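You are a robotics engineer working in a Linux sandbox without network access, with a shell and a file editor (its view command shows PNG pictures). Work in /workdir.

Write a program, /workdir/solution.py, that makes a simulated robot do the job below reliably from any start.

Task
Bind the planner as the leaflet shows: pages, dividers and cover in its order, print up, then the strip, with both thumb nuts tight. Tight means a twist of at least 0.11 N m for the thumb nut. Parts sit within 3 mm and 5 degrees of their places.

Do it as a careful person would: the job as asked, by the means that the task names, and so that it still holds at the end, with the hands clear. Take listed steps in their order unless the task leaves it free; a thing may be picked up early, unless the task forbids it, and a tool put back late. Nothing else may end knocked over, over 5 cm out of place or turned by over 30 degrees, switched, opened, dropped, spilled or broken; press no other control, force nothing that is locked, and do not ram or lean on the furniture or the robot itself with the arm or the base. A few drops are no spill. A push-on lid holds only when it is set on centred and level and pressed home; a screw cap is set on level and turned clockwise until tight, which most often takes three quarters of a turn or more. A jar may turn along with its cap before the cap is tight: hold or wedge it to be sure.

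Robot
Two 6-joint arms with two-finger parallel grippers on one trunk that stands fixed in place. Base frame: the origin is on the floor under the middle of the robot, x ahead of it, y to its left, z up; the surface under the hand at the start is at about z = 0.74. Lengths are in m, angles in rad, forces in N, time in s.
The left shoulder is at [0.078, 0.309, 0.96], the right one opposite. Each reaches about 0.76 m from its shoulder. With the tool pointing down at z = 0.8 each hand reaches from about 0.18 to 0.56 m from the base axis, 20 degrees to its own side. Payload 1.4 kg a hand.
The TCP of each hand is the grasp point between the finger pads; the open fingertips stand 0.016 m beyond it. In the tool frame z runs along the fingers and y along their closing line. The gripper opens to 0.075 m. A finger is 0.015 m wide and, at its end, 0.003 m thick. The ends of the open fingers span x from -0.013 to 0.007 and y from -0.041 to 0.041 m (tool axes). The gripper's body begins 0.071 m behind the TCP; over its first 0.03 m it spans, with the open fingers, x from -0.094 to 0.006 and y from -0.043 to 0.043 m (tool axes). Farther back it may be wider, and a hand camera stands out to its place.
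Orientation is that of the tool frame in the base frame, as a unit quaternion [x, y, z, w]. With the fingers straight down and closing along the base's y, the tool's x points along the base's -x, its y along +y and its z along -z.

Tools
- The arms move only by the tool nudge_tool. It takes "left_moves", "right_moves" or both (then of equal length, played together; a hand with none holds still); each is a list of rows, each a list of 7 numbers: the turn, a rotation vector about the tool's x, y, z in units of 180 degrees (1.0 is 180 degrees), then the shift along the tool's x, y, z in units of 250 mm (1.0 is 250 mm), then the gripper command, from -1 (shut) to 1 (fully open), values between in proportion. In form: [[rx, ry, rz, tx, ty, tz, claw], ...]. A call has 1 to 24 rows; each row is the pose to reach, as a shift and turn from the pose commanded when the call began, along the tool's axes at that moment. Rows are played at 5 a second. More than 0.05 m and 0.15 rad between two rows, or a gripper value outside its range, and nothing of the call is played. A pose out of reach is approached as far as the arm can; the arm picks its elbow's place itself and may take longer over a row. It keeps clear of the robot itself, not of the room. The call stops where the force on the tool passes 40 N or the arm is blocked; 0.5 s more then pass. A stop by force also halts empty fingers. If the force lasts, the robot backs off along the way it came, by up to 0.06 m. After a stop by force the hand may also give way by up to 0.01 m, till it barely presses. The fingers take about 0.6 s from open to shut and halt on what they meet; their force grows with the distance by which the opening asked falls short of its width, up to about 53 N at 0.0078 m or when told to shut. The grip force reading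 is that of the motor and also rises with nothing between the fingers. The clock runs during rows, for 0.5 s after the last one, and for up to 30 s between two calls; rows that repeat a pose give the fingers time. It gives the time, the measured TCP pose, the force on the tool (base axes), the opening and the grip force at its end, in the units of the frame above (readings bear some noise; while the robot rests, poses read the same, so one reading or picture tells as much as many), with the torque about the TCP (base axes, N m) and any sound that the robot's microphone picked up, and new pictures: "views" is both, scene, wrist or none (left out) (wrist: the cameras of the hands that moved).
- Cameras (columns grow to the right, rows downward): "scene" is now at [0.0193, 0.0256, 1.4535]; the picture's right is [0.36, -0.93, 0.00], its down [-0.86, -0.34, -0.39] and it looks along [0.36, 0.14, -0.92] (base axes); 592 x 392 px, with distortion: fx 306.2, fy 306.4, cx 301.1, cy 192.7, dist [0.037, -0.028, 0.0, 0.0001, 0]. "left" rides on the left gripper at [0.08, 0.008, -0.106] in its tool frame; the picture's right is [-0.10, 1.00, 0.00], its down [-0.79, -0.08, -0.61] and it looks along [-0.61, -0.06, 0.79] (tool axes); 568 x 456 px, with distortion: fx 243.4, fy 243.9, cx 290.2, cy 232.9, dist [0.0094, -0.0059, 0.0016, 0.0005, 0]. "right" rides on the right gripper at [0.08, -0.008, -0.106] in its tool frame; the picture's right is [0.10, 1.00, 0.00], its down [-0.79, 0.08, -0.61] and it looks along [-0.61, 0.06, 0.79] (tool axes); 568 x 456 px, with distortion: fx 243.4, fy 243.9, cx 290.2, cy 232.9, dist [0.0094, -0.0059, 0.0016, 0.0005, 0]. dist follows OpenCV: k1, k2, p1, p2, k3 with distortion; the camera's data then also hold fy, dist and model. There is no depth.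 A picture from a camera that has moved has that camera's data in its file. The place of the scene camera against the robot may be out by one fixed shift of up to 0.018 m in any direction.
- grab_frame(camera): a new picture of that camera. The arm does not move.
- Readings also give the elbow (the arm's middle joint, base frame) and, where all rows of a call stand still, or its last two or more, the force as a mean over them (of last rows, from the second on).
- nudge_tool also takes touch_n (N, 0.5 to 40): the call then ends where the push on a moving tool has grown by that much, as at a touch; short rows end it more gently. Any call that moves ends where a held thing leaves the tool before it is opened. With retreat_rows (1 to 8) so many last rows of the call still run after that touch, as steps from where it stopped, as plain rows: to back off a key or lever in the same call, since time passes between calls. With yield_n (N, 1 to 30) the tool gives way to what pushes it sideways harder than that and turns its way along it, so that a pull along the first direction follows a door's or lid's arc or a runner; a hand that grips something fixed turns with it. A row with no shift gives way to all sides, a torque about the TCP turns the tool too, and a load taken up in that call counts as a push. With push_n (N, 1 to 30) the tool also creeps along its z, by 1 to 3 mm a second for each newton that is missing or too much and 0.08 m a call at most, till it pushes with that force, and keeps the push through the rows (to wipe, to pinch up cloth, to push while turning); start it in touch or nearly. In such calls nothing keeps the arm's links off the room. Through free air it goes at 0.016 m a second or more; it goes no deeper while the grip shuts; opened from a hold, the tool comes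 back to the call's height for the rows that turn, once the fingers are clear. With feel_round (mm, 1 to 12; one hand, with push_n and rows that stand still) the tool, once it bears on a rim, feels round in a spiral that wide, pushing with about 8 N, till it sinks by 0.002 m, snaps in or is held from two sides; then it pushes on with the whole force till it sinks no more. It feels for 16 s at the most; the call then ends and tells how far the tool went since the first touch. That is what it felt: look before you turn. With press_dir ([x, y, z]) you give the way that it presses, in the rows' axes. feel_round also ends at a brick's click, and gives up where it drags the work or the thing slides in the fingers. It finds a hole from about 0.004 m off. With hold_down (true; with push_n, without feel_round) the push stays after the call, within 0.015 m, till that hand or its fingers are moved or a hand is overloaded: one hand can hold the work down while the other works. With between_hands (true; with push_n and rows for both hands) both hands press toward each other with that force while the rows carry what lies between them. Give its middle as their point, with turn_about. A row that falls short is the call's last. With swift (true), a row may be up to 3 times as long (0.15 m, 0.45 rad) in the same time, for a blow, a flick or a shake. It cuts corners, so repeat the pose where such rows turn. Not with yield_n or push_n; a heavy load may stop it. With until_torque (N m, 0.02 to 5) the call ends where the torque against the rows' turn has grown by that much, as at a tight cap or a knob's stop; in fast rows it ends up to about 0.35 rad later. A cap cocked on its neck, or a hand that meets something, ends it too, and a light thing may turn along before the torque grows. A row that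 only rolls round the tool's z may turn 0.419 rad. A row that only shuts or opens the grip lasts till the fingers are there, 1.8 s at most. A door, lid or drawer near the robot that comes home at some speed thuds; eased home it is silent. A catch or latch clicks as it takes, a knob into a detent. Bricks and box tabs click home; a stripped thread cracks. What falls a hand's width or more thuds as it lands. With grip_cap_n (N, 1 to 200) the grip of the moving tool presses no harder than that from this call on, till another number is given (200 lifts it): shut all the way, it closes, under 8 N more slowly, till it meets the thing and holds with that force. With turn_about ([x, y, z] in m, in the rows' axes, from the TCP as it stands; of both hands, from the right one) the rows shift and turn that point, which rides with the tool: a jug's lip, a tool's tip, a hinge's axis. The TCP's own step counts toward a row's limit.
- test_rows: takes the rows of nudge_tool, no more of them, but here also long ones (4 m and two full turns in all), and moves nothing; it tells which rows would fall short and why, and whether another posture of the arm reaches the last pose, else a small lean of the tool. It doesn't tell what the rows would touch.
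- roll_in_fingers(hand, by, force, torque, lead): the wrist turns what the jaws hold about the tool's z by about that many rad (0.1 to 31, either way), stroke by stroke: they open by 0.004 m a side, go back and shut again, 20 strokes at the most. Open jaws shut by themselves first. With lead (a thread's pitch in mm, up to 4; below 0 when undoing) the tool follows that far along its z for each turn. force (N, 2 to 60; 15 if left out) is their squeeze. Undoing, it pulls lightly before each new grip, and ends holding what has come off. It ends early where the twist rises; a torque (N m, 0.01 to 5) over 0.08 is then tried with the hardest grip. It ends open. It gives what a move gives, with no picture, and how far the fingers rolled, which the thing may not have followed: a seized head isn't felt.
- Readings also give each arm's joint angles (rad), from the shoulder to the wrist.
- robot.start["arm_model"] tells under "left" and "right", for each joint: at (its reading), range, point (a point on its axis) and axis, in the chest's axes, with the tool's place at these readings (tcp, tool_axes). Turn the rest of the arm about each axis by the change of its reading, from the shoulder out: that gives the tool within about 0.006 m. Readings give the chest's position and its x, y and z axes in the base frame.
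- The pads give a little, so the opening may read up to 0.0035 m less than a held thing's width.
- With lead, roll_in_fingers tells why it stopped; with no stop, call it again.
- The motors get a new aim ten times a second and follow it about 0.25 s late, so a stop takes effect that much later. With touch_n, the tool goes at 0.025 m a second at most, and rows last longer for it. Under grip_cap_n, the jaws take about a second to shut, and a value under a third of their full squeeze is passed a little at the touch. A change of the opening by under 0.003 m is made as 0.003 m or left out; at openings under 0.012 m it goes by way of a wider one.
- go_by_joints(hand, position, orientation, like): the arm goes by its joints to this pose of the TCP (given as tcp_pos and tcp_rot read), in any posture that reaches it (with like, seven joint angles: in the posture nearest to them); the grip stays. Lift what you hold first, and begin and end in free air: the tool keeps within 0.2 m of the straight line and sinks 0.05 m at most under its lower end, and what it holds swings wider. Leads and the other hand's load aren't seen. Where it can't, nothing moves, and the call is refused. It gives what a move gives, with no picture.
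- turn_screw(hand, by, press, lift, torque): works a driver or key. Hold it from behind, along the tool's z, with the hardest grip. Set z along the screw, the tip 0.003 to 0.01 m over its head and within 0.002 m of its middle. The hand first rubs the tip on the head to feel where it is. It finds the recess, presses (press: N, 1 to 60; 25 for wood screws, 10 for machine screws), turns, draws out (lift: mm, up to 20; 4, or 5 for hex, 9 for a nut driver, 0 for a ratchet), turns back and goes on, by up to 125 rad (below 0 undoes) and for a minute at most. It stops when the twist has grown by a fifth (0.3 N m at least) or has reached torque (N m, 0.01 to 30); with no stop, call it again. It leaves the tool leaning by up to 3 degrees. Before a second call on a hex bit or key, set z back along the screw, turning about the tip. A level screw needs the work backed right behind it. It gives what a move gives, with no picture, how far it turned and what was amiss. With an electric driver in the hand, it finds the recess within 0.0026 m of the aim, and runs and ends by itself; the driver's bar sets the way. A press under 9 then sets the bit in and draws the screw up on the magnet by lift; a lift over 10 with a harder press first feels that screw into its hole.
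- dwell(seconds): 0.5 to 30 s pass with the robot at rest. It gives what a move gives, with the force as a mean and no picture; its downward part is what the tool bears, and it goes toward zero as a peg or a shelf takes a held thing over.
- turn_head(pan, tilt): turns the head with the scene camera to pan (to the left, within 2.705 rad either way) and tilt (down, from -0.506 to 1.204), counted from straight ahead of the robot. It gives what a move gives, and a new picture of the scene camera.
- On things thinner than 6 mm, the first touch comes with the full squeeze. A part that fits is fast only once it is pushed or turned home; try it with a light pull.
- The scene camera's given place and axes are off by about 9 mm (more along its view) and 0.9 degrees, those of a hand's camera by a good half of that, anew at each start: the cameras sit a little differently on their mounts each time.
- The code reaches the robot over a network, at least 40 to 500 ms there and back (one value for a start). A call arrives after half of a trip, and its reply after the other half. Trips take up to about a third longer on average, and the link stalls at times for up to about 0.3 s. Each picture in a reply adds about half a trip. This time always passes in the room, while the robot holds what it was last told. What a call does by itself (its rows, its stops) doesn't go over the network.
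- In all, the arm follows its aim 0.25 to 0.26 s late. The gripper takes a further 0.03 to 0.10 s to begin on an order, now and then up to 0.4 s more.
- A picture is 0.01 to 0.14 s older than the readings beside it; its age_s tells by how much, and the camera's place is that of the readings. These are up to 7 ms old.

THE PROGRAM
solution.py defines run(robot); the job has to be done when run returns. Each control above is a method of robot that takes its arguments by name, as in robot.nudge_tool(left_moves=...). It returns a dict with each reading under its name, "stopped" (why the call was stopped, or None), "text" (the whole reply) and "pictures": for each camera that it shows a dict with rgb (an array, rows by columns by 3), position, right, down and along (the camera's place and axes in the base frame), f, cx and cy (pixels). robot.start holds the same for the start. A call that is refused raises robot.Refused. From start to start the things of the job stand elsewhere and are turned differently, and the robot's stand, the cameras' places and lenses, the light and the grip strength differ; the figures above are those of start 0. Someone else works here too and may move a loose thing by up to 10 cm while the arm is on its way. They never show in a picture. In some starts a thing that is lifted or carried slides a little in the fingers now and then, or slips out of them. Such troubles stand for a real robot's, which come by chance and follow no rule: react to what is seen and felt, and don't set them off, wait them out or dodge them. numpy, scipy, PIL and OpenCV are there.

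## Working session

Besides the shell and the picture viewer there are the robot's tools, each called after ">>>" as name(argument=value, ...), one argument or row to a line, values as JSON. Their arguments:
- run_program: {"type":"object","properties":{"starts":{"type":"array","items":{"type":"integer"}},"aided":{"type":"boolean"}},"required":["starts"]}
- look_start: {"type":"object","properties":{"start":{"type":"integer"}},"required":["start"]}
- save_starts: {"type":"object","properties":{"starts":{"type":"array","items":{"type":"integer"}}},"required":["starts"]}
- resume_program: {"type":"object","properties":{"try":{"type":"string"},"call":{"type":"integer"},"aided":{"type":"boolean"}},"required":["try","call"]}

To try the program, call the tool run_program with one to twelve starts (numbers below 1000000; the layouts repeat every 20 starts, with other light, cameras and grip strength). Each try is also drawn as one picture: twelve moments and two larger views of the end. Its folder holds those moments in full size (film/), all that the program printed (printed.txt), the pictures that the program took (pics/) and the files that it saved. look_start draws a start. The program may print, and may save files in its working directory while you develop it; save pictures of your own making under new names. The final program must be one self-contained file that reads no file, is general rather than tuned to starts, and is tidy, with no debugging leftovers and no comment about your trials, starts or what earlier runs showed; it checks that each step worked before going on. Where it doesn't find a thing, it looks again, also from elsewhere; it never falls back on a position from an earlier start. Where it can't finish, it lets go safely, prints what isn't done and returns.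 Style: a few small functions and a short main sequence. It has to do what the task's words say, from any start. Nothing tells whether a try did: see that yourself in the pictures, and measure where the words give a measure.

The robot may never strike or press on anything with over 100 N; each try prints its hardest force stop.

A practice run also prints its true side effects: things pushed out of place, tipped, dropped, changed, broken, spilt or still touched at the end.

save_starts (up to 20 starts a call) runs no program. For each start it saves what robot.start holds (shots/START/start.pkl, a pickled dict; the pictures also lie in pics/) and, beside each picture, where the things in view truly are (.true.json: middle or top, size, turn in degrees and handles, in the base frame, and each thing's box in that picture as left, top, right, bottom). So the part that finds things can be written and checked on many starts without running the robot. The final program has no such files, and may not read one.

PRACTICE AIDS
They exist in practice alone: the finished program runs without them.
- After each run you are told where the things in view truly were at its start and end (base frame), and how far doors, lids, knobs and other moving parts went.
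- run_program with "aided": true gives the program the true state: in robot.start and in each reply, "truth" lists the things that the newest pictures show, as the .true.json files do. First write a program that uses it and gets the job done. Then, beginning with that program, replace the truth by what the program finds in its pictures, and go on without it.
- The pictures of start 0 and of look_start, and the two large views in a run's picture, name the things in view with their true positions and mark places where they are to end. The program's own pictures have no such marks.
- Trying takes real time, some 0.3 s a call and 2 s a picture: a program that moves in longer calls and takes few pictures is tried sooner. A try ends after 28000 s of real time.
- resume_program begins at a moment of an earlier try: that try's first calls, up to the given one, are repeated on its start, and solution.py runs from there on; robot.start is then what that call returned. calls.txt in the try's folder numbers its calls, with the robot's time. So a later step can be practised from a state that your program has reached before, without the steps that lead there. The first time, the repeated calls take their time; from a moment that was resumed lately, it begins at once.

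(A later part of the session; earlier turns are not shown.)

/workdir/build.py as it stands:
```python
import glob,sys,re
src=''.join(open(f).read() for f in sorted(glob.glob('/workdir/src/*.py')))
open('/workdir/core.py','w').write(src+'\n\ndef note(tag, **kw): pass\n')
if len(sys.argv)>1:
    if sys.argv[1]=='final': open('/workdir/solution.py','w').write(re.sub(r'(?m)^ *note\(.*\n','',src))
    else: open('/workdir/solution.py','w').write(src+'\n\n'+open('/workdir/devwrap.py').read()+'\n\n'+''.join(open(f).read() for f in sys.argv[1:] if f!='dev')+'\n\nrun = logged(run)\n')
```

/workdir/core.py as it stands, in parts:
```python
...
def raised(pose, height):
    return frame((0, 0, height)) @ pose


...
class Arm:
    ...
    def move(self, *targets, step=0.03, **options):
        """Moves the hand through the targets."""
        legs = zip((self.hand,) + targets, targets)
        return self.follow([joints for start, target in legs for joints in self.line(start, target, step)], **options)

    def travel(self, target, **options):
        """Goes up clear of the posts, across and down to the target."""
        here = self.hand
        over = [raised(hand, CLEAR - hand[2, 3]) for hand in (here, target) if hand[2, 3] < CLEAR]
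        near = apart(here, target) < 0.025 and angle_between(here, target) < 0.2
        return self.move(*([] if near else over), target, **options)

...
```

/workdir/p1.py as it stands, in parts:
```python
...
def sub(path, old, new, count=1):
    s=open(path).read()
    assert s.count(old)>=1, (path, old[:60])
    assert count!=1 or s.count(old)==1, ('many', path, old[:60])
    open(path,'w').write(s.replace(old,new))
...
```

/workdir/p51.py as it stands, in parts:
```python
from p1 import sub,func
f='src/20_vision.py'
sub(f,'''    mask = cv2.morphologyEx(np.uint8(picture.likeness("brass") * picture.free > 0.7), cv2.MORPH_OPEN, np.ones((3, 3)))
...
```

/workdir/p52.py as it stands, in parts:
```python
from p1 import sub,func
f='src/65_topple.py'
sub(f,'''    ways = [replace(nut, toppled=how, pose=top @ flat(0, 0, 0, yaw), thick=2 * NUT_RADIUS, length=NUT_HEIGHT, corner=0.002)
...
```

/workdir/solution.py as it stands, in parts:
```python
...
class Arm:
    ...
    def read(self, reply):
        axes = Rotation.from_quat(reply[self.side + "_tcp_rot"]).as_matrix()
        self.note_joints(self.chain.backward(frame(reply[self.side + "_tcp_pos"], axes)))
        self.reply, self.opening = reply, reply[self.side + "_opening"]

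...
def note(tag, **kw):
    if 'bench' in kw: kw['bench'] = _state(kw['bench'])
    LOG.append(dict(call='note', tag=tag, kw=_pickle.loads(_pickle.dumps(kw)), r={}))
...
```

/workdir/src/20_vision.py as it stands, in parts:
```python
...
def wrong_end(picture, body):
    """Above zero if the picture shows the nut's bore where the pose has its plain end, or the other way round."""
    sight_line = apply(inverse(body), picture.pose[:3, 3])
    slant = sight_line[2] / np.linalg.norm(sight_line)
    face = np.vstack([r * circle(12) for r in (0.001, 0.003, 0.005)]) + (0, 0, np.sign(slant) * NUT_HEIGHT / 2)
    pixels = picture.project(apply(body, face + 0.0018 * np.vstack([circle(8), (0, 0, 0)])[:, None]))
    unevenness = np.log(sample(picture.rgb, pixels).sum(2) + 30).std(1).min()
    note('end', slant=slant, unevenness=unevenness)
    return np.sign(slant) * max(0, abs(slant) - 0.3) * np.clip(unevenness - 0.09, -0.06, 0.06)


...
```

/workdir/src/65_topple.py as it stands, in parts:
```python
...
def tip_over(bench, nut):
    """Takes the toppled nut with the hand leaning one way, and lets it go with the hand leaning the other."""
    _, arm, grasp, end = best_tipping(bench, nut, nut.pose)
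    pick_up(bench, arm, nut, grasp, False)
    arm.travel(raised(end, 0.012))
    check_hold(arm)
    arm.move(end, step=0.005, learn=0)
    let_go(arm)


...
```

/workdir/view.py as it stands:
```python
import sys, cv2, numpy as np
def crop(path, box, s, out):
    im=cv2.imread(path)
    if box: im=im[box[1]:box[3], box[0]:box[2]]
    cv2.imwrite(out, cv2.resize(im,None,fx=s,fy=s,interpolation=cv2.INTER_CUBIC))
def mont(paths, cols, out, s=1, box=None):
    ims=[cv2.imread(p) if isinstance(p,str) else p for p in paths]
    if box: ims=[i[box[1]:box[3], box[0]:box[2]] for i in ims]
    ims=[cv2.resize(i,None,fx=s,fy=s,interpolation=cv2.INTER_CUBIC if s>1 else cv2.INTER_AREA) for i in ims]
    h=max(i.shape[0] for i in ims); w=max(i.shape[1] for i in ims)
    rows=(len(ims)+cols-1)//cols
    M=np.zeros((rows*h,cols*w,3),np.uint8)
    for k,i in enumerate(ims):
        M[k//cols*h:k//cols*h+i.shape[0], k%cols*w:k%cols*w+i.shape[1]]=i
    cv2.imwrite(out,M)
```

View /workdir/v/b.png

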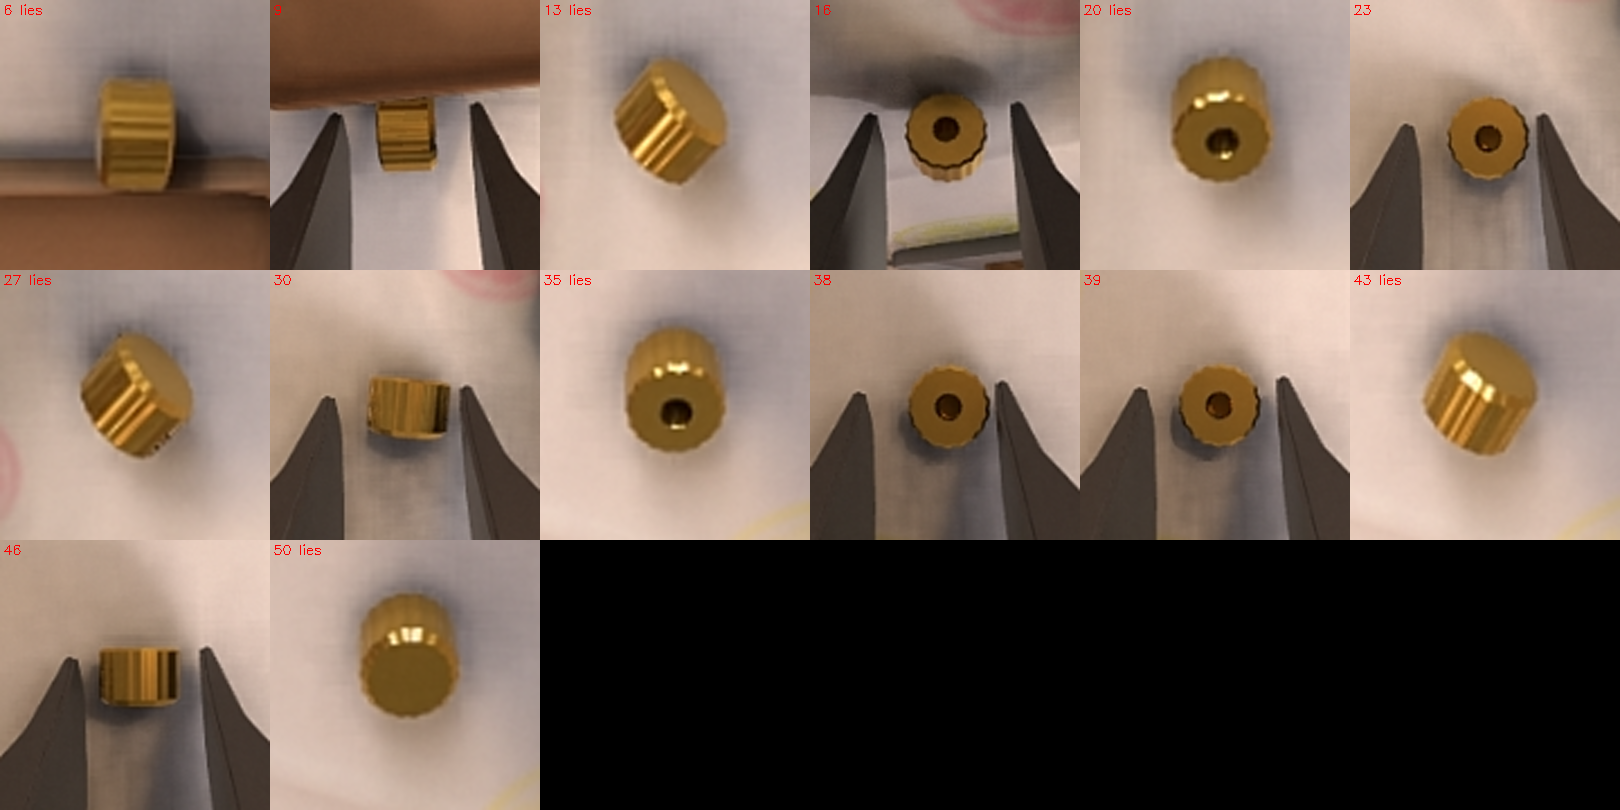

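```bash
cd /workdir && cat > p54.py <<'EOF'
from p1 import sub,func
sub('src/65_topple.py','''    arm.travel(raised(end, 0.012))
''','''    arm.move(raised(arm.hand, 0.014), raised(end, 0.012), step=0.008)
''')
sub('src/20_vision.py','unevenness - 0.09, -0.06, 0.06','unevenness - 0.13, -0.07, 0.07')
EOF
python3 p54.py && python3 build.py && python3 lint.py; python3 t76.py 046_start103 046_start70 | fold -w 220; for r in 046_start103 046_start70; do echo $r; python3 tr.py $r drag strip twist | grep -v " twist .*stopped= " | grep -B1 -A1 " drag " | cut -c1-120; python3 tr.py $r twist | awk '{print $4}' | tr '\n' ' ' | sed 's/turned=//g'; echo; done
```

```text
undefined []
1826 lines
046_start103 | #29 hints strip [0.47] ; 206 STOP stopped in row 15 (right hand): the held thing left the tool; the comm ; #78 TROUBLE lost hold of the yellow divider ; 230 STOP stopped in row 14 (left hand): the held thi
ng left the tool; the comma ; #86 TROUBLE lost hold of the yellow divider ; #88 seat yellow divider [ -0.  -4.  13. 549.   5.  -8.] ; #89 seat yellow divider [  1.  -6.  13. 576.  -2.  -7.] ; #90 seat yellow divider [  1
.  -5.  14. 546.  -3.  -6.] ; #92 sight yellow divider 0.67 ; #93 sight yellow divider 0.50 ; #93 TROUBLE could not make out the yellow divider ; #95 seat yellow divider [  0.  -4.  12. 579.  -5.  -5.] ; #96 seat yellow 
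divider [  2.  -5.  13. 577. -12.  -3.] ; #97 seat yellow divider [  2.  -5.  13. 579. -14.  -1.] ; #100 sight yellow divider 0.51 ; #100 TROUBLE could not make out the yellow divider ; #102 seat yellow divider [  1.  -4
.  14. 579.  -6.  -5.] ; #103 seat yellow divider [  2.  -4.  15. 552.  -1.  -7.] ; #104 seat yellow divider [  2.  -5.  13. 580.  -8.  -5.] ; #106 sight yellow divider 0.67 ; #107 sight yellow divider 0.65 ; #107 TROUBL
E lost hold of the yellow divider ; #109 seat yellow divider [  1.  -2.  14. 577. -11. -22.] ; #110 seat yellow divider [  2.  -2.  14. 580.  -7. -22.] ; #111 seat yellow divider [  2.  -2.  14. 582.  -9. -22.] ; #202 lo
ad thumb nut 0.29 ; #202 TROUBLE could not make out the thumb nut in the hand ; #228 sight thumb nut 0.51 ; #329 around x3 ; #352 around x3
046_start70 | #29 hints pink pages [0.44] ; #133 notfound thumb nut ; #161 sight strip 0.65 ; #162 sight strip 0.67
046_start103
797#259 strip pose=(421 67 39.6 1d) swing=0 score=839
802#260 drag drag=-4.9 12.3 -0.0 got=-3.8 7.0 -10.1
811#261 strip pose=(418 70 39.6 0d) swing=0.0175 score=825
--
967#289 strip pose=(407 61 39.6 -9d) swing=0.0175 score=212
972#290 drag drag=8.2 9.1 -0.0 got=4.9 9.3 -11.1
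975#290 twist angle=1 turned=44.2 sunk=2 stopped=stopped in row 7 (left hand): the torque grew by the amount  || 
--
1043#304 strip pose=(404 54 40.2 -17d) swing=0.0175 score=871
1051#306 drag drag=-9.3 8.0 -0.0 got=-5.4 6.0 -10.6
1060#307 strip pose=(400 58 40.2 -16d) swing=-0.0175 score=870
--
1102#314 strip pose=(405 54 40.2 -18d) swing=0 score=875
1107#315 drag drag=-10.7 8.9 -0.0 got=-6.7 6.4 -8.0
1116#316 strip pose=(400 59 40.2 -18d) swing=0 score=877
--
1155#322 strip pose=(404 54 40.2 -19d) swing=0 score=865
1160#323 drag drag=-9.5 9.8 -0.0 got=-7.6 7.4 -10.4
1169#324 strip pose=(399 60 40.2 -19d) swing=0 score=892
stopped stopped 0.993 0.995 0.988 4.38 7.76 11.2 14.5 17.9 21.3 24.7 28.1 31.5 34.9 36.2 37.2 37.9 38.9 39.5 40.3 41.2 41.9 42.3 42.7 43.2 43.5 43.8 44.2 44.8 45 45.5 46.1 4.37 7.75 11.1 14.5 17.9 21.3 24.7 28.1 31.5 34.8 36.2 37.2 38.1 39.1 40 40.9 41.8 42.6 43.2 43.7 44.2 44.8 45.3 45.8 
046_start70
573#193 strip pose=(383 312 39.2 78d) swing=0 score=366
578#194 drag drag=-11.4 4.8 -0.0 got=-7.8 1.4 -9.0
587#195 strip pose=(382 312 39.2 74d) swing=0.0698 score=300
--
649#206 strip pose=(386 309 39.2 73d) swing=0.0175 score=236
654#207 drag drag=-10.0 6.9 -0.0 got=-4.6 5.7 -11.0
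661#208 strip pose=(384 313 39.2 72d) swing=0.0175 score=179
--
838#242 strip pose=(413 300 38.9 49d) swing=0.0175 score=872
843#243 drag drag=-13.4 0.9 -0.0 got=-10.3 0.7 -9.9
852#244 strip pose=(406 300 38.9 51d) swing=-0.0349 score=856
--
891#250 strip pose=(413 301 38.9 49d) swing=0.0175 score=889
896#251 drag drag=-13.6 -0.0 -0.0 got=-9.5 1.0 -10.4
903#252 strip pose=(405 300 38.9 50d) swing=-0.0175 score=623
0.614 0.991 4 7.39 10.8 14.2 17.5 20.9 24.3 27.7 31.1 34.5 36.2 37.2 38.1 39.1 40.1 41 42 42.4 42.7 43 43.8 4.38 7.77 11.2 14.5 17.9 21.3 24.7 28.1 31.5 34.9 36.2 37.2 38.2 39.1 40.1 41 42 42.8 43.6 44.1 44.6 45.2 45.8 
```

```bash
cd /workdir && python3 tr.py 046_start103 inspect sight grasp gripped trouble load seat | grep -i "yellow divider\|!!\|trouble" | cut -c1-170 | head -60
```

```text
192#73 inspect yellow divider right hint=(444 -85 14.4 -0d) found=(442 -84 15.2 -0d)
199#76 sight yellow divider share=0.948 pose=(441 -85 15.3 -0d) was=(442 -84 15.2 -0d)
201#77 sight yellow divider share=0.884 pose=(440 -85 15.4 -0d) was=(441 -85 15.3 -0d)
203#78 sight yellow divider share=0.913 pose=(440 -85 15.6 -0d) was=(440 -85 15.4 -0d)
203#78 grasp yellow divider miss=-1.0 0.1 -6.4 depth=0.006
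205#78 gripped yellow divider opening=0.0552
206 nudge_tool !! stopped in row 15 (right hand): the held thing left the tool; the commanded pose is now the measured one  t: 556.1 left_tcp_pos: [0.2753, 0.4846, 0.9721
207#78 trouble lost hold of the yellow divider
213#79 inspect yellow divider left hint=(414 64 15.6 -1d) found=(434 7 19.1 -1d)
215#80 inspect yellow divider left hint=(434 7 19.1 -1d) found=(435 6 20.4 -1d)
222#83 sight yellow divider share=0.919 pose=(433 6 20.0 -1d) was=(435 6 20.4 -1d)
224#84 sight yellow divider share=0.907 pose=(433 6 21.1 -1d) was=(433 6 20.0 -1d)
226#85 sight yellow divider share=0.831 pose=(432 6 20.6 -1d) was=(433 6 21.1 -1d)
226#85 grasp yellow divider miss=0.9 -0.7 -3.9 depth=0.006
228#86 sight yellow divider share=0.814 pose=(432 6 20.5 -1d) was=(432 6 20.6 -1d)
228#86 grasp yellow divider miss=0.5 -0.7 -4.4 depth=0.006
229#86 gripped yellow divider opening=0.055
230 nudge_tool !! stopped in row 14 (left hand): the held thing left the tool; the commanded pose is now the measured one  t: 620.9 left_tcp_pos: [0.3889, 0.0645, 0.8195]
231#86 trouble lost hold of the yellow divider
235#87 inspect yellow divider left hint=(415 64 20.5 -1d) found=(416 57 36.0 -1d)
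236#88 seat yellow divider share=0.884 miss=-0.1 -3.5 13.4 549.1 5.2 -8.1
238#89 seat yellow divider share=0.901 miss=0.7 -5.6 13.5 575.8 -2.0 -7.1
240#90 seat yellow divider share=0.907 miss=1.4 -4.5 14.0 545.7 -3.1 -6.4
245#91 sight yellow divider share=0.86 pose=(413 63 40.1 -1d) was=(416 57 36.0 -1d)
247#92 sight yellow divider share=0.674 pose=(411 63 41.1 -0d) was=(413 63 40.1 -1d)
249#93 sight yellow divider share=0.5 pose=(408 66 34.0 3d) was=(411 63 41.1 -0d)
249#93 trouble could not make out the yellow divider
255#94 inspect yellow divider left hint=(411 63 41.1 -0d) found=(417 58 35.8 -1d)
256#95 seat yellow divider share=0.907 miss=0.4 -3.7 12.5 579.0 -4.6 -4.6
258#96 seat yellow divider share=0.89 miss=1.5 -4.9 13.0 576.7 -12.3 -2.8
260#97 seat yellow divider share=0.895 miss=1.7 -4.9 12.8 578.7 -13.9 -1.5
265#98 sight yellow divider share=0.878 pose=(413 63 40.4 -1d) was=(417 58 35.8 -1d)
267#99 sight yellow divider share=0.733 pose=(412 63 41.3 -1d) was=(413 63 40.4 -1d)
269#100 sight yellow divider share=0.506 pose=(412 63 40.6 -0d) was=(412 63 41.3 -1d)
269#100 trouble could not make out the yellow divider
275#101 inspect yellow divider left hint=(412 63 41.3 -1d) found=(417 58 37.3 -1d)
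276#102 seat yellow divider share=0.924 miss=1.1 -3.8 13.8 578.7 -6.1 -5.1
278#103 seat yellow divider share=0.913 miss=1.6 -3.9 14.5 551.5 -1.3 -6.7
280#104 seat yellow divider share=0.919 miss=2.0 -4.9 13.3 579.6 -7.8 -4.7
285#105 sight yellow divider share=0.887 pose=(413 63 40.3 -1d) was=(417 58 37.3 -1d)
287#106 sight yellow divider share=0.674 pose=(412 64 40.8 0d) was=(413 63 40.3 -1d)
289#107 sight yellow divider share=0.651 pose=(412 63 40.4 0d) was=(412 64 40.8 0d)
289#107 grasp yellow divider miss=1.5 0.4 -2.0 depth=0.0016
291#107 gripped yellow divider opening=0
291#107 trouble lost hold of the yellow divider
297#108 inspect yellow divider left hint=(412 63 40.4 0d) found=(417 60 37.2 -2d)
298#109 seat yellow divider share=0.936 miss=0.6 -2.0 14.0 576.8 -10.6 -22.1
300#110 seat yellow divider share=0.907 miss=1.5 -2.3 13.9 580.5 -6.6 -21.8
302#111 seat yellow divider share=0.907 miss=1.5 -2.4 13.9 582.1 -9.1 -21.9
307#112 sight yellow divider share=0.907 pose=(413 65 40.3 -2d) was=(417 60 37.2 -2d)
309#113 sight yellow divider share=0.89 pose=(412 65 41.0 -2d) was=(413 65 40.3 -2d)
311#114 sight yellow divider share=0.872 pose=(412 65 41.3 -2d) was=(412 65 41.0 -2d)
311#114 grasp yellow divider miss=-0.9 -0.5 -2.3 depth=0.0016
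313#114 gripped yellow divider opening=0.0552
320#115 inspect yellow divider right hint=(444 -261 14.0 -0d) found=(445 -260 14.0 0d)
328#118 sight yellow divider share=0.959 pose=(444 -261 14.4 0d) was=(445 -260 14.0 0d)
330#119 sight yellow divider share=0.855 pose=(443 -261 14.5 0d) was=(444 -261 14.4 0d)
332#120 sight yellow divider share=0.93 pose=(443 -261 14.5 0d) was=(443 -261 14.5 0d)
332#120 grasp yellow divider miss=-0.3 -0.0 -6.3 depth=0.006
334#120 gripped yellow divider opening=0.0552
```

```bash
cd /workdir && cat src/65_topple.py && python3 build.py && python3 lint.py && python3 build.py final && grep -c "note(" solution.py; grep -n "note(\|open(\|truth\|pickle" solution.py; python3 -c "import ast;ast.parse(open('solution.py').read());print('ok')"; python3 -c "import solution; print(solution.run)"; wc -l solution.py
```

```text
# ---------------------------------------------------------------- a toppled nut

TIPPINGS = [(0, -0.55, 0.62), (np.pi, 0.62, -0.55)]


def ground_under(bench, pose):
    """The height of what a small thing at that place rests on."""
    if beyond(PLANNER, bench.planner().pose, pose[:3, 3]) < -0.003:
        return bench.level(bench.top())
    return TRAY if any(beyond(tray, tray.pose, pose[:3, 3]) < 0 for tray in bench.trays) else TABLE


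def how_it_lies(bench, nut):
    """Looks at the nut from three sides. Gives None if it stands upright, else a part that stands for it as it lies."""
    def fits(way):
        return [fit_toppled(picture, way, way.pose, patch) for picture, patch in views]

    arm, views = bench.use(bench.nearest(nut.pose)), []
    arm.claw = OPEN
    for hand in (arm.view(nut.pose[:3, 3], 0.14, yaw, 0.4) for yaw in (1.2, 0.0, -1.2)):
        if hand is not None and arm.travel(hand):
            picture = arm.look()
            views.append((picture, brass_patch(picture, nut.pose[:3, 3])))
    top = levelled(nut.pose, ground_under(bench, nut.pose) + 2 * NUT_RADIUS)
    on_end = replace(nut, toppled="upside down", pose=top, thick=2 * NUT_RADIUS, length=NUT_HEIGHT, corner=0.002)
    ways = [replace(on_end, toppled="on its side", pose=top @ flat(0, 0, 0, yaw)) for yaw in np.arange(0, np.pi, 0.08)]
    edges = sum(0.15 * (fit_nut(picture, nut, nut.pose, 0.003, (12, 6, 3))[1] - 0.8) for picture, _ in views)
    way = max(ways + [on_end], key=lambda way: sum(alike for _, alike in fits(way)) + edges * (way is on_end))
    seen = [(picture, pose) for (picture, _), (pose, alike) in zip(views, fits(way)) if alike > 0.85]
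    wrong = sum(wrong_end(picture, body_of(way, pose)) for picture, pose in seen)
    note('lies', name=way.toppled, pose=way.pose, alike=[str(round(a, 3)) for _, a in fits(way)], wrong=wrong, edges=edges)
    if not seen or way is on_end and wrong >= 0:
        return None
    way.pose = np.mean([pose for _, pose in seen], 0) @ (HALF_TURN if wrong > 0 else np.eye(4))
    return way


def best_tipping(bench, nut, pose):
    """The best (merit, arm, grasp, hand's pose at the end) to tip the nut over at that pose, its x end upward."""
    low, best = raised(pose, -grasp_depth(bench, nut, False)), (-np.inf, None, None, None)
    for arm, (yaw, before, after) in itertools.product(bench.arms, TIPPINGS):
        hands = [low @ nut_grasp(yaw, pitch) for pitch in (before, after)]
        ease = min(map(arm.ease, hands))
        if ease > max(ENOUGH, best[0]):
            others = obstacles(bench, nut) + [rail for rail in bench.rails if apart(rail.pose, pose) < 0.075]
            merit = ease - sum(crowding(bench, nut, hand, others) for hand in hands)
            best = max(best, (merit, arm, nut_grasp(yaw, before), raised(hands[1], 0.002)), key=lambda way: way[0])
    return best


def tip_over(bench, nut):
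    """Takes the toppled nut with the hand leaning one way, and lets it go with the hand leaning the other."""
    _, arm, grasp, end = best_tipping(bench, nut, nut.pose)
    pick_up(bench, arm, nut, grasp, False)
    arm.move(raised(arm.hand, 0.014), raised(end, 0.012), step=0.008)
    check_hold(arm)
    arm.move(end, step=0.005, learn=0)
    let_go(arm)


def move_to_room(bench, nut):
    """Moves the toppled nut to a place where there is room to tip it over."""
    options = holds(bench, nut, nut.pose, False)
    spots = [(best_tipping(bench, nut, pose)[0] - demerit, pose) for demerit, pose in free_spots(bench, nut)]
    ways = [(merit, best_hold(nut, options, pose), pose) for merit, pose in spots if merit > -np.inf]
    _, (_, arm, grasp), pose = max(ways, key=lambda way: way[0] + way[1][0], default=(0, (0, None, None), None))
    if arm is None:
        raise Missing("a toppled thumb nut is out of reach")
    note('room', pose=pose, side=arm.side)
    pick_up(bench, arm, nut, grasp, False)
    set_down(arm, pose)


def stand_up(bench, nut):
    """Makes sure that the loose nut stands with its bore down."""
    for _ in range(7):
        lying = how_it_lies(bench, nut)
        if lying is None:
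            return
        if lying.toppled == "upside down":
            lying.pose = max((lying.pose @ flat(0, 0, 0, yaw) for yaw in np.radians(range(0, 360, 30))),
                             key=lambda pose: best_tipping(bench, lying, pose)[0])
        note('tipping', merit=best_tipping(bench, lying, lying.pose)[0])
        if best_tipping(bench, lying, lying.pose)[0] > 0.02:
            tip_over(bench, lying)
        else:
            move_to_room(bench, lying)
        nut.pose = lying.pose
        locate(bench, nut)
    raise Trouble("could not stand the thumb nut up")
undefined []
1826 lines
0
ok
<function run at 0x7efd10a1cd60>
1825 solution.py
```

>>> run_program(
  starts=[76,79],
)

```text
start 76: the program ran to its end; ended at 1872 s after 724 calls; force stops 0; side effects: none; picture: runs/048_start76/film.png
truly, at the start (base frame, m): planner back cover middle [0.455, 0.226, 0.764], turned -148.0 degrees; green page block middle [0.389, 0.474, 0.756], turned 3.0 degrees; green divider middle [0.398, -0.163, 0.753], turned 0.0 degrees; yellow page block middle [0.394, 0.386, 0.756], turned 3.0 degrees; yellow divider middle [0.398, 0.013, 0.753], turned 0.0 degrees; pink page block middle [0.383, 0.562, 0.756], turned 3.0 degrees; pink divider middle [0.398, -0.075, 0.753], turned 0.0 degrees; planner front cover middle [0.538, 0.483, 0.753], turned -87.0 degrees; binding strip middle [0.545, -0.125, 0.754], turned -90.0 degrees; thumb nut middle [0.578, -0.002, 0.751], turned 125.0 degrees; thumb nut middle [0.548, 0.081, 0.747], turned 177.0 degrees; brown divider tray middle [0.45, -0.075, 0.746], turned -90.0 degrees; grey page tray middle [0.444, 0.477, 0.746], turned -87.0 degrees; planner leaflet middle [0.74, 0.124, 0.873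], turned -93.0 degrees
truly, at the end (base frame, m): planner back cover middle [0.356, 0.145, 0.764], turned 0.0 degrees; green page block middle [0.356, 0.144, 0.747], turned -1.0 degrees; green divider middle [0.362, 0.145, 0.752], turned -1.0 degrees; yellow page block middle [0.397, 0.327, 0.754], turned 3.0 degrees; yellow divider middle [0.398, 0.013, 0.753], turned 0.0 degrees; pink page block middle [0.384, 0.561, 0.756], turned 4.0 degrees; pink divider middle [0.398, -0.075, 0.753], turned 0.0 degrees; planner front cover middle [0.539, 0.483, 0.753], turned -86.0 degrees; binding strip middle [0.545, -0.125, 0.754], turned -90.0 degrees; thumb nut middle [0.578, -0.002, 0.751], turned 125.0 degrees; thumb nut middle [0.548, 0.081, 0.747], turned 177.0 degrees; grey page tray middle [0.444, 0.477, 0.746], turned -86.0 degrees
truly, parts that move: four-sticker case catch turns from 0 (shut) to 80 (open) degrees: -0 at the start, -0 to -0 on the way, -0 at the end
Trying again: lost hold of the yellow pages.
Trying again: lost hold of the yellow pages.
Trying again: could not make out the yellow pages.
Trying again: could not make out the yellow pages.
Trying again: could not make out the yellow pages.
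Trying again: could not make out the yellow pages.
Trying again: could not make out the yellow pages.
Trying again: could not make out the yellow pages.
Trying again: could not make out the yellow pages.
Trying again: could not make out the yellow pages.
Trying again: could not make out the yellow pages.
Trying again: lost hold of the yellow pages.
Giving up: a step failed again and again.
Not done: yellow pages, yellow divider, pink pages, pink divider, front cover, strip, thumb nut, thumb nut.

start 79: the program ran to its end; ended at 2832 s after 1141 calls; force stops 0; side effects: none; picture: runs/048_start79/film.png
truly, at the start (base frame, m): planner back cover middle [0.35, 0.182, 0.764], turned -162.0 degrees; green page block middle [0.33, 0.426, 0.756], turned 5.0 degrees; green divider middle [0.337, -0.223, 0.753], turned -1.0 degrees; yellow page block middle [0.338, 0.338, 0.756], turned 5.0 degrees; yellow divider middle [0.34, -0.047, 0.753], turned -1.0 degrees; pink page block middle [0.322, 0.514, 0.756], turned 5.0 degrees; pink divider middle [0.338, -0.135, 0.753], turned -1.0 degrees; planner front cover middle [0.48, 0.439, 0.753], turned -85.0 degrees; binding strip middle [0.485, -0.187, 0.754], turned -91.0 degrees; thumb nut middle [0.402, 0.031, 0.747], turned 78.0 degrees; thumb nut middle [0.506, -0.085, 0.751], turned -150.0 degrees; brown divider tray middle [0.391, -0.136, 0.746], turned -91.0 degrees; grey page tray middle [0.385, 0.431, 0.746], turned -85.0 degrees
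truly, at the end (base frame, m): planner back cover middle [0.311, 0.086, 0.764], turned 6.0 degrees; green page block middle [0.311, 0.086, 0.747], turned 5.0 degrees; green divider middle [0.317, 0.086, 0.752], turned 5.0 degrees; yellow page block middle [0.311, 0.085, 0.756], turned 5.0 degrees; yellow divider middle [0.316, 0.086, 0.761], turned 5.0 degrees; pink page block middle [0.311, 0.085, 0.766], turned 5.0 degrees; pink divider middle [0.316, 0.086, 0.771], turned 6.0 degrees; planner front cover middle [0.311, 0.085, 0.773], turned 6.0 degrees; binding strip middle [0.309, 0.103, 0.777], turned -174.0 degrees; thumb nut middle [0.361, 0.109, 0.786], turned -100.0 degrees; thumb nut middle [0.258, 0.098, 0.786], turned 106.0 degrees; grey page tray middle [0.385, 0.431, 0.746], turned -85.0 degrees; brown divider tray middle [0.391, -0.136, 0.746], turned -91.0 degrees
truly, parts that move: four-sticker case catch turns from 0 (shut) to 80 (open) degrees: -0 at the start, -0 to -0 on the way, -0 at the end; lilac notebook cover turns from 0 (shut) to 185 (open) degrees: -0 at the start, -0 to -0 on the way, -0 at the end; three-sticker case lid turns from 0 (shut) to 175 (open) degrees: -0 at the start, -0 to -0 on the way, -0 at the end
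Trying again: could not make out the thumb nut.
Trying again: could not get the fingers round the thumb nut.
The planner is bound and both thumb nuts are tight.
```

```bash
cd /workdir && cp solution.py solution_048.py && ls runs/048_start76 && ls runs/048_start76/pics | grep png | wc -l && ls runs/048_start76/pics | grep png | sed -n '55,135p' | tr '\n' ' '; cat runs/048_start76/pics/$(ls runs/048_start76/pics | grep json | sed -n 80p); sed -n '1,60p' rp.py; cat lg.py
```

```text
calls.txt
film
film.png
pics
printed.txt
solution.py
306
165_right.png 167_right.png 171_right.png 174_right.png 176_right.png 178_right.png 184_right.png 187_right.png 189_right.png 191_right.png 194_right.png 199_left.png 201_left.png 204_left.png 206_left.png 209_left.png 211_left.png 219_left.png 221_left.png 225_left.png 227_left.png 229_left.png 231_left.png 240_left.png 242_left.png 244_left.png 246_left.png 248_left.png 251_right.png 254_right.png 256_right.png 258_right.png 261_left.png 263_left.png 266_left.png 268_left.png 270_left.png 272_left.png 275_right.png 277_right.png 279_right.png 281_right.png 285_left.png 287_left.png 290_left.png 292_left.png 296_left.png 299_left.png 301_left.png 303_left.png 305_left.png 308_right.png 310_right.png 312_right.png 314_right.png 318_left.png 320_left.png 322_left.png 324_left.png 326_left.png 329_right.png 331_right.png 334_right.png 336_right.png 339_left.png 341_left.png 344_left.png 346_left.png 351_left.png 353_left.png 355_left.png 357_left.png 359_left.png 362_right.png 364_right.png 366_right.png 368_right.png 372_left.png 374_left.png 376_left.png 378_left.png {"position": [0.3318, 0.4196, 1.0471], "right": [-0.3529, 0.9352, 0.0318], "down": [0.5738, 0.1895, 0.7968], "along": [0.7391, 0.2994, -0.6034], "f": 243.4, "cx": 290.2, "cy":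 232.9, "fy": 243.9, "dist": [0.0094, -0.0059, 0.0016, 0.0005, 0], "model": "radial", "age_s": 0.015}# rebuild Pictures of a run: pic(run, idx) ; overlay(picture, part, pose)
from core import *; import core, lg
from view import mont
np.set_printoptions(precision=3, suppress=True, linewidth=180)
_c={}
class R:
    Refused=ValueError
    def go_by_joints(s,**k): raise ValueError
def load(run):
    if run not in _c:
        st,log=lg.load(run,False); rb=R(); rb.start=st
        if 'left' not in (st.get('pictures') or {}) or 'right' not in st['pictures']: st['pictures']={c:p for e in log[:2] for c,p in e['r']['pictures'].items()}
        b=Bench(rb); A={a.side:a for a in b.arms}; P=[]
        states=[e for e in log if e.get('tag')=='state']
        if states:
            for a,d in zip(b.arms,states[0]['kw']['bench']['arms']):
                for k in ('offsets','base','white','eye'): setattr(a,k,d[k])
        for i,e in enumerate(log):
            if e['call']=='note': continue
            for a in b.arms:
                if a.side+'_tcp_pos' in e['r']: a.read(e['r'])
            for c,p in (e['r'].get('pictures') or {}).items():
                a=A.get(c)
                v=e.get('view') or (a and dict(pose=a.hand@a.eye,white=a.white,hand=a.hand,opening=a.opening,side=c))
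                notes=[]
                for f in log[i+1:]:
                    if f['call']!='note': break
                    notes.append(f)
                P.append((p,v,notes,e['r'].get('truth')))
        _c[run]=(b,P,log)
    return _c[run]
def pic(run,i):
    p,v,notes,truth=load(run)[1][i]
    if p['rgb'].ndim<3: p['rgb']=cv2.imdecode(p['rgb'],1)
    q=Picture(p,v['pose'],v['white'])
    for c in (finger_corners(1,v['opening']),finger_corners(-1,v['opening']),PALM): q.hide(apply(v['hand'],c))
    q.notes=notes; q.hand=v['hand']; q.truth=truth; q.tag=f'{run} #{i}'
    return q
def part_named(run,name,on_posts=False):
    b=load(run)[0]; p=[p for p in b.bound+b.sheets+b.nuts if p.name==name][0]; p.on_posts=on_posts or name=='back cover'; return p
def overlay(q,items,s=1,image=None,box=None):
    im=np.uint8(np.clip(q.rgb[...,::-1] if image is None else np.dstack([image*255]*3),0,255))
    im=cv2.resize(im,None,fx=s,fy=s,interpolation=cv2.INTER_CUBIC)
    for (part,pose),col in zip(items,[(0,0,255),(255,255,0),(0,255,0),(255,0,255)]):
        pts=np.vstack([rim(part)[0]]+([] if part.round else [hole_rims(part)[0]]))
        for u in q.project(apply(pose,pts)): cv2.circle(im,tuple(np.int32(((u+.5)*s-.5)*16)),int(8*s**.5),col,-1,cv2.LINE_AA,4)
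    if box: im=im[int(box[1]*s):int(box[3]*s),int(box[0]*s):int(box[2]*s)].copy()
    cv2.putText(im,q.tag,(5,16),0,.5,(0,0,255),1)
    return im
def replay_sight(run,i,k=0):
    q=pic(run,i); n=[f for f in q.notes if f['tag']=='sight'][k]['kw']; p=part_named(run,n['name'])
    return [overlay(q,[(p,n['was']),(p,n['pose'])]),overlay(q,[],image=q.likeness(p.tint))]
if __name__=='__main__':
    import sys
    ims=[]
    for a in sys.argv[1:]:
        run,idx=a.split(':')
        for i in idx.split(','): ims+=replay_sight(run,int(i))
    mont(ims,4,'v/b.png',.75)
import sys,pickle,glob,cv2,numpy as np
from view import mont
def undo(r):
    for p in (r.get('pictures') or {}).values():
        if p['rgb'].ndim<3: p['rgb']=cv2.imdecode(p['rgb'],1)
    return r
def rundir(run): return glob.glob(f'/workdir/runs/{run}*')[0]
def load(run,decode=True):
    st,log=pickle.load(open(rundir(run)+'/log.pkl','rb'))
    undo(st)
    if decode:
        for e in log: undo(e['r'])
    return st,log
def pics(log):
    out=[];tag='';n=0
    for e in log:
        tag=e.get('tag',tag)
        if e.get('call')!='note': n+=1
        out+=[(f'{n} {tag}',c,p) for c,p in (e['r'].get('pictures') or {}).items()]
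    return out
def lab(t,p):
    if p['rgb'].ndim<3: p['rgb']=cv2.imdecode(p['rgb'],1)
    im=p['rgb'][...,::-1].copy(); cv2.putText(im,str(t),(5,20),0,0.6,(0,0,255),2); return im
if __name__=='__main__':
    st,log=load(sys.argv[1],False); P=list(enumerate(pics(log)))
    if len(sys.argv)>2:
        if sys.argv[2]=='l':
            for i,(t,c,p) in P: print(i,t,c)
            sys.exit()
        P=eval('P[%s]'%sys.argv[2]) if ':' in sys.argv[2] else [P[int(i)] for i in sys.argv[2].split(',') if int(i)<len(P)]
    mont([lab(f'#{i} {t}',p) for i,(t,c,p) in P],4 if len(P)>9 else 3,'/workdir/v/b.png',0.75 if len(P)>9 else 1)
```

View /workdir/runs/048_start76/film.png

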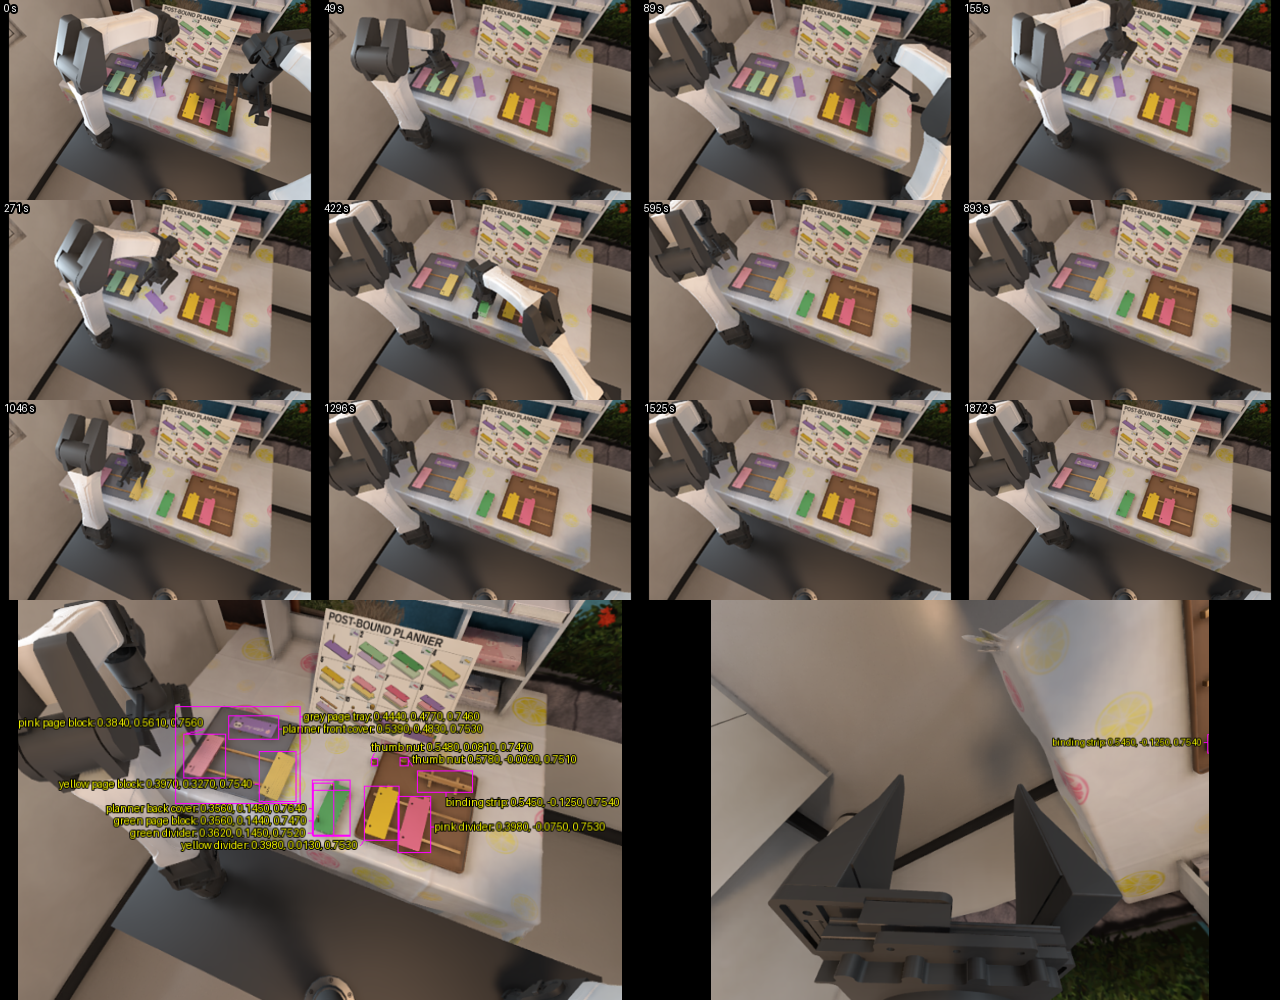

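```bash
cd /workdir && cat > u5.py <<'EOF'
import cv2,sys,glob
from view import mont
ims=[]
for n in sys.argv[2:]:
    f=glob.glob(f'runs/{sys.argv[1]}/pics/{int(n):03d}_*.png')[0]; im=cv2.imread(f); cv2.putText(im,f.split('/')[-1],(5,20),0,.6,(0,0,255),2); ims.append(im)
mont(ims,4,'v/b.png',.75)
EOF
rm -f v/b.png; python3 u5.py 048_start76 211 219 221 225 227 229 231 240 261 263 266 268 270 272 285 287; sed -n '205,274p' runs/048_start76/calls.txt | awk '{printf "%s:%s ",$1,substr($4,1,2)}'; ls runs/048_start76/pics | grep png | tail -22 | tr '\n' ' '
```

```text
205:nu 206:gr 207:nu 208:gr 209:nu 210:nu 211:gr 212:nu 213:gr 214:nu 215:gr 216:nu 217:gr 218:nu 219:nu 220:gr 221:nu 222:gr 223:nu 224:gr 225:nu 226:gr 227:nu 228:gr 229:nu 230:gr 231:nu 232:nu 233:gr 234:nu 235:gr 236:nu 237:gr 238:nu 239:gr 240:nu 241:nu 242:gr 243:nu 244:gr 245:nu 246:nu 247:gr 248:nu 249:gr 250:nu 251:nu 252:nu 253:gr 254:nu 255:gr 256:nu 257:gr 258:nu 259:gr 260:nu 261:gr 262:nu 263:nu 264:gr 265:nu 266:gr 267:nu 268:gr 269:nu 270:gr 271:nu 272:nu 273:gr 274:nu 732_left.png 734_left.png 737_right.png 739_right.png 741_right.png 743_right.png 746_left.png 748_left.png 751_left.png 753_left.png 755_left.png 757_left.png 760_right.png 762_right.png 764_right.png 766_right.png 769_left.png 771_left.png 774_left.png 776_left.png 778_left.png 780_left.png 
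```

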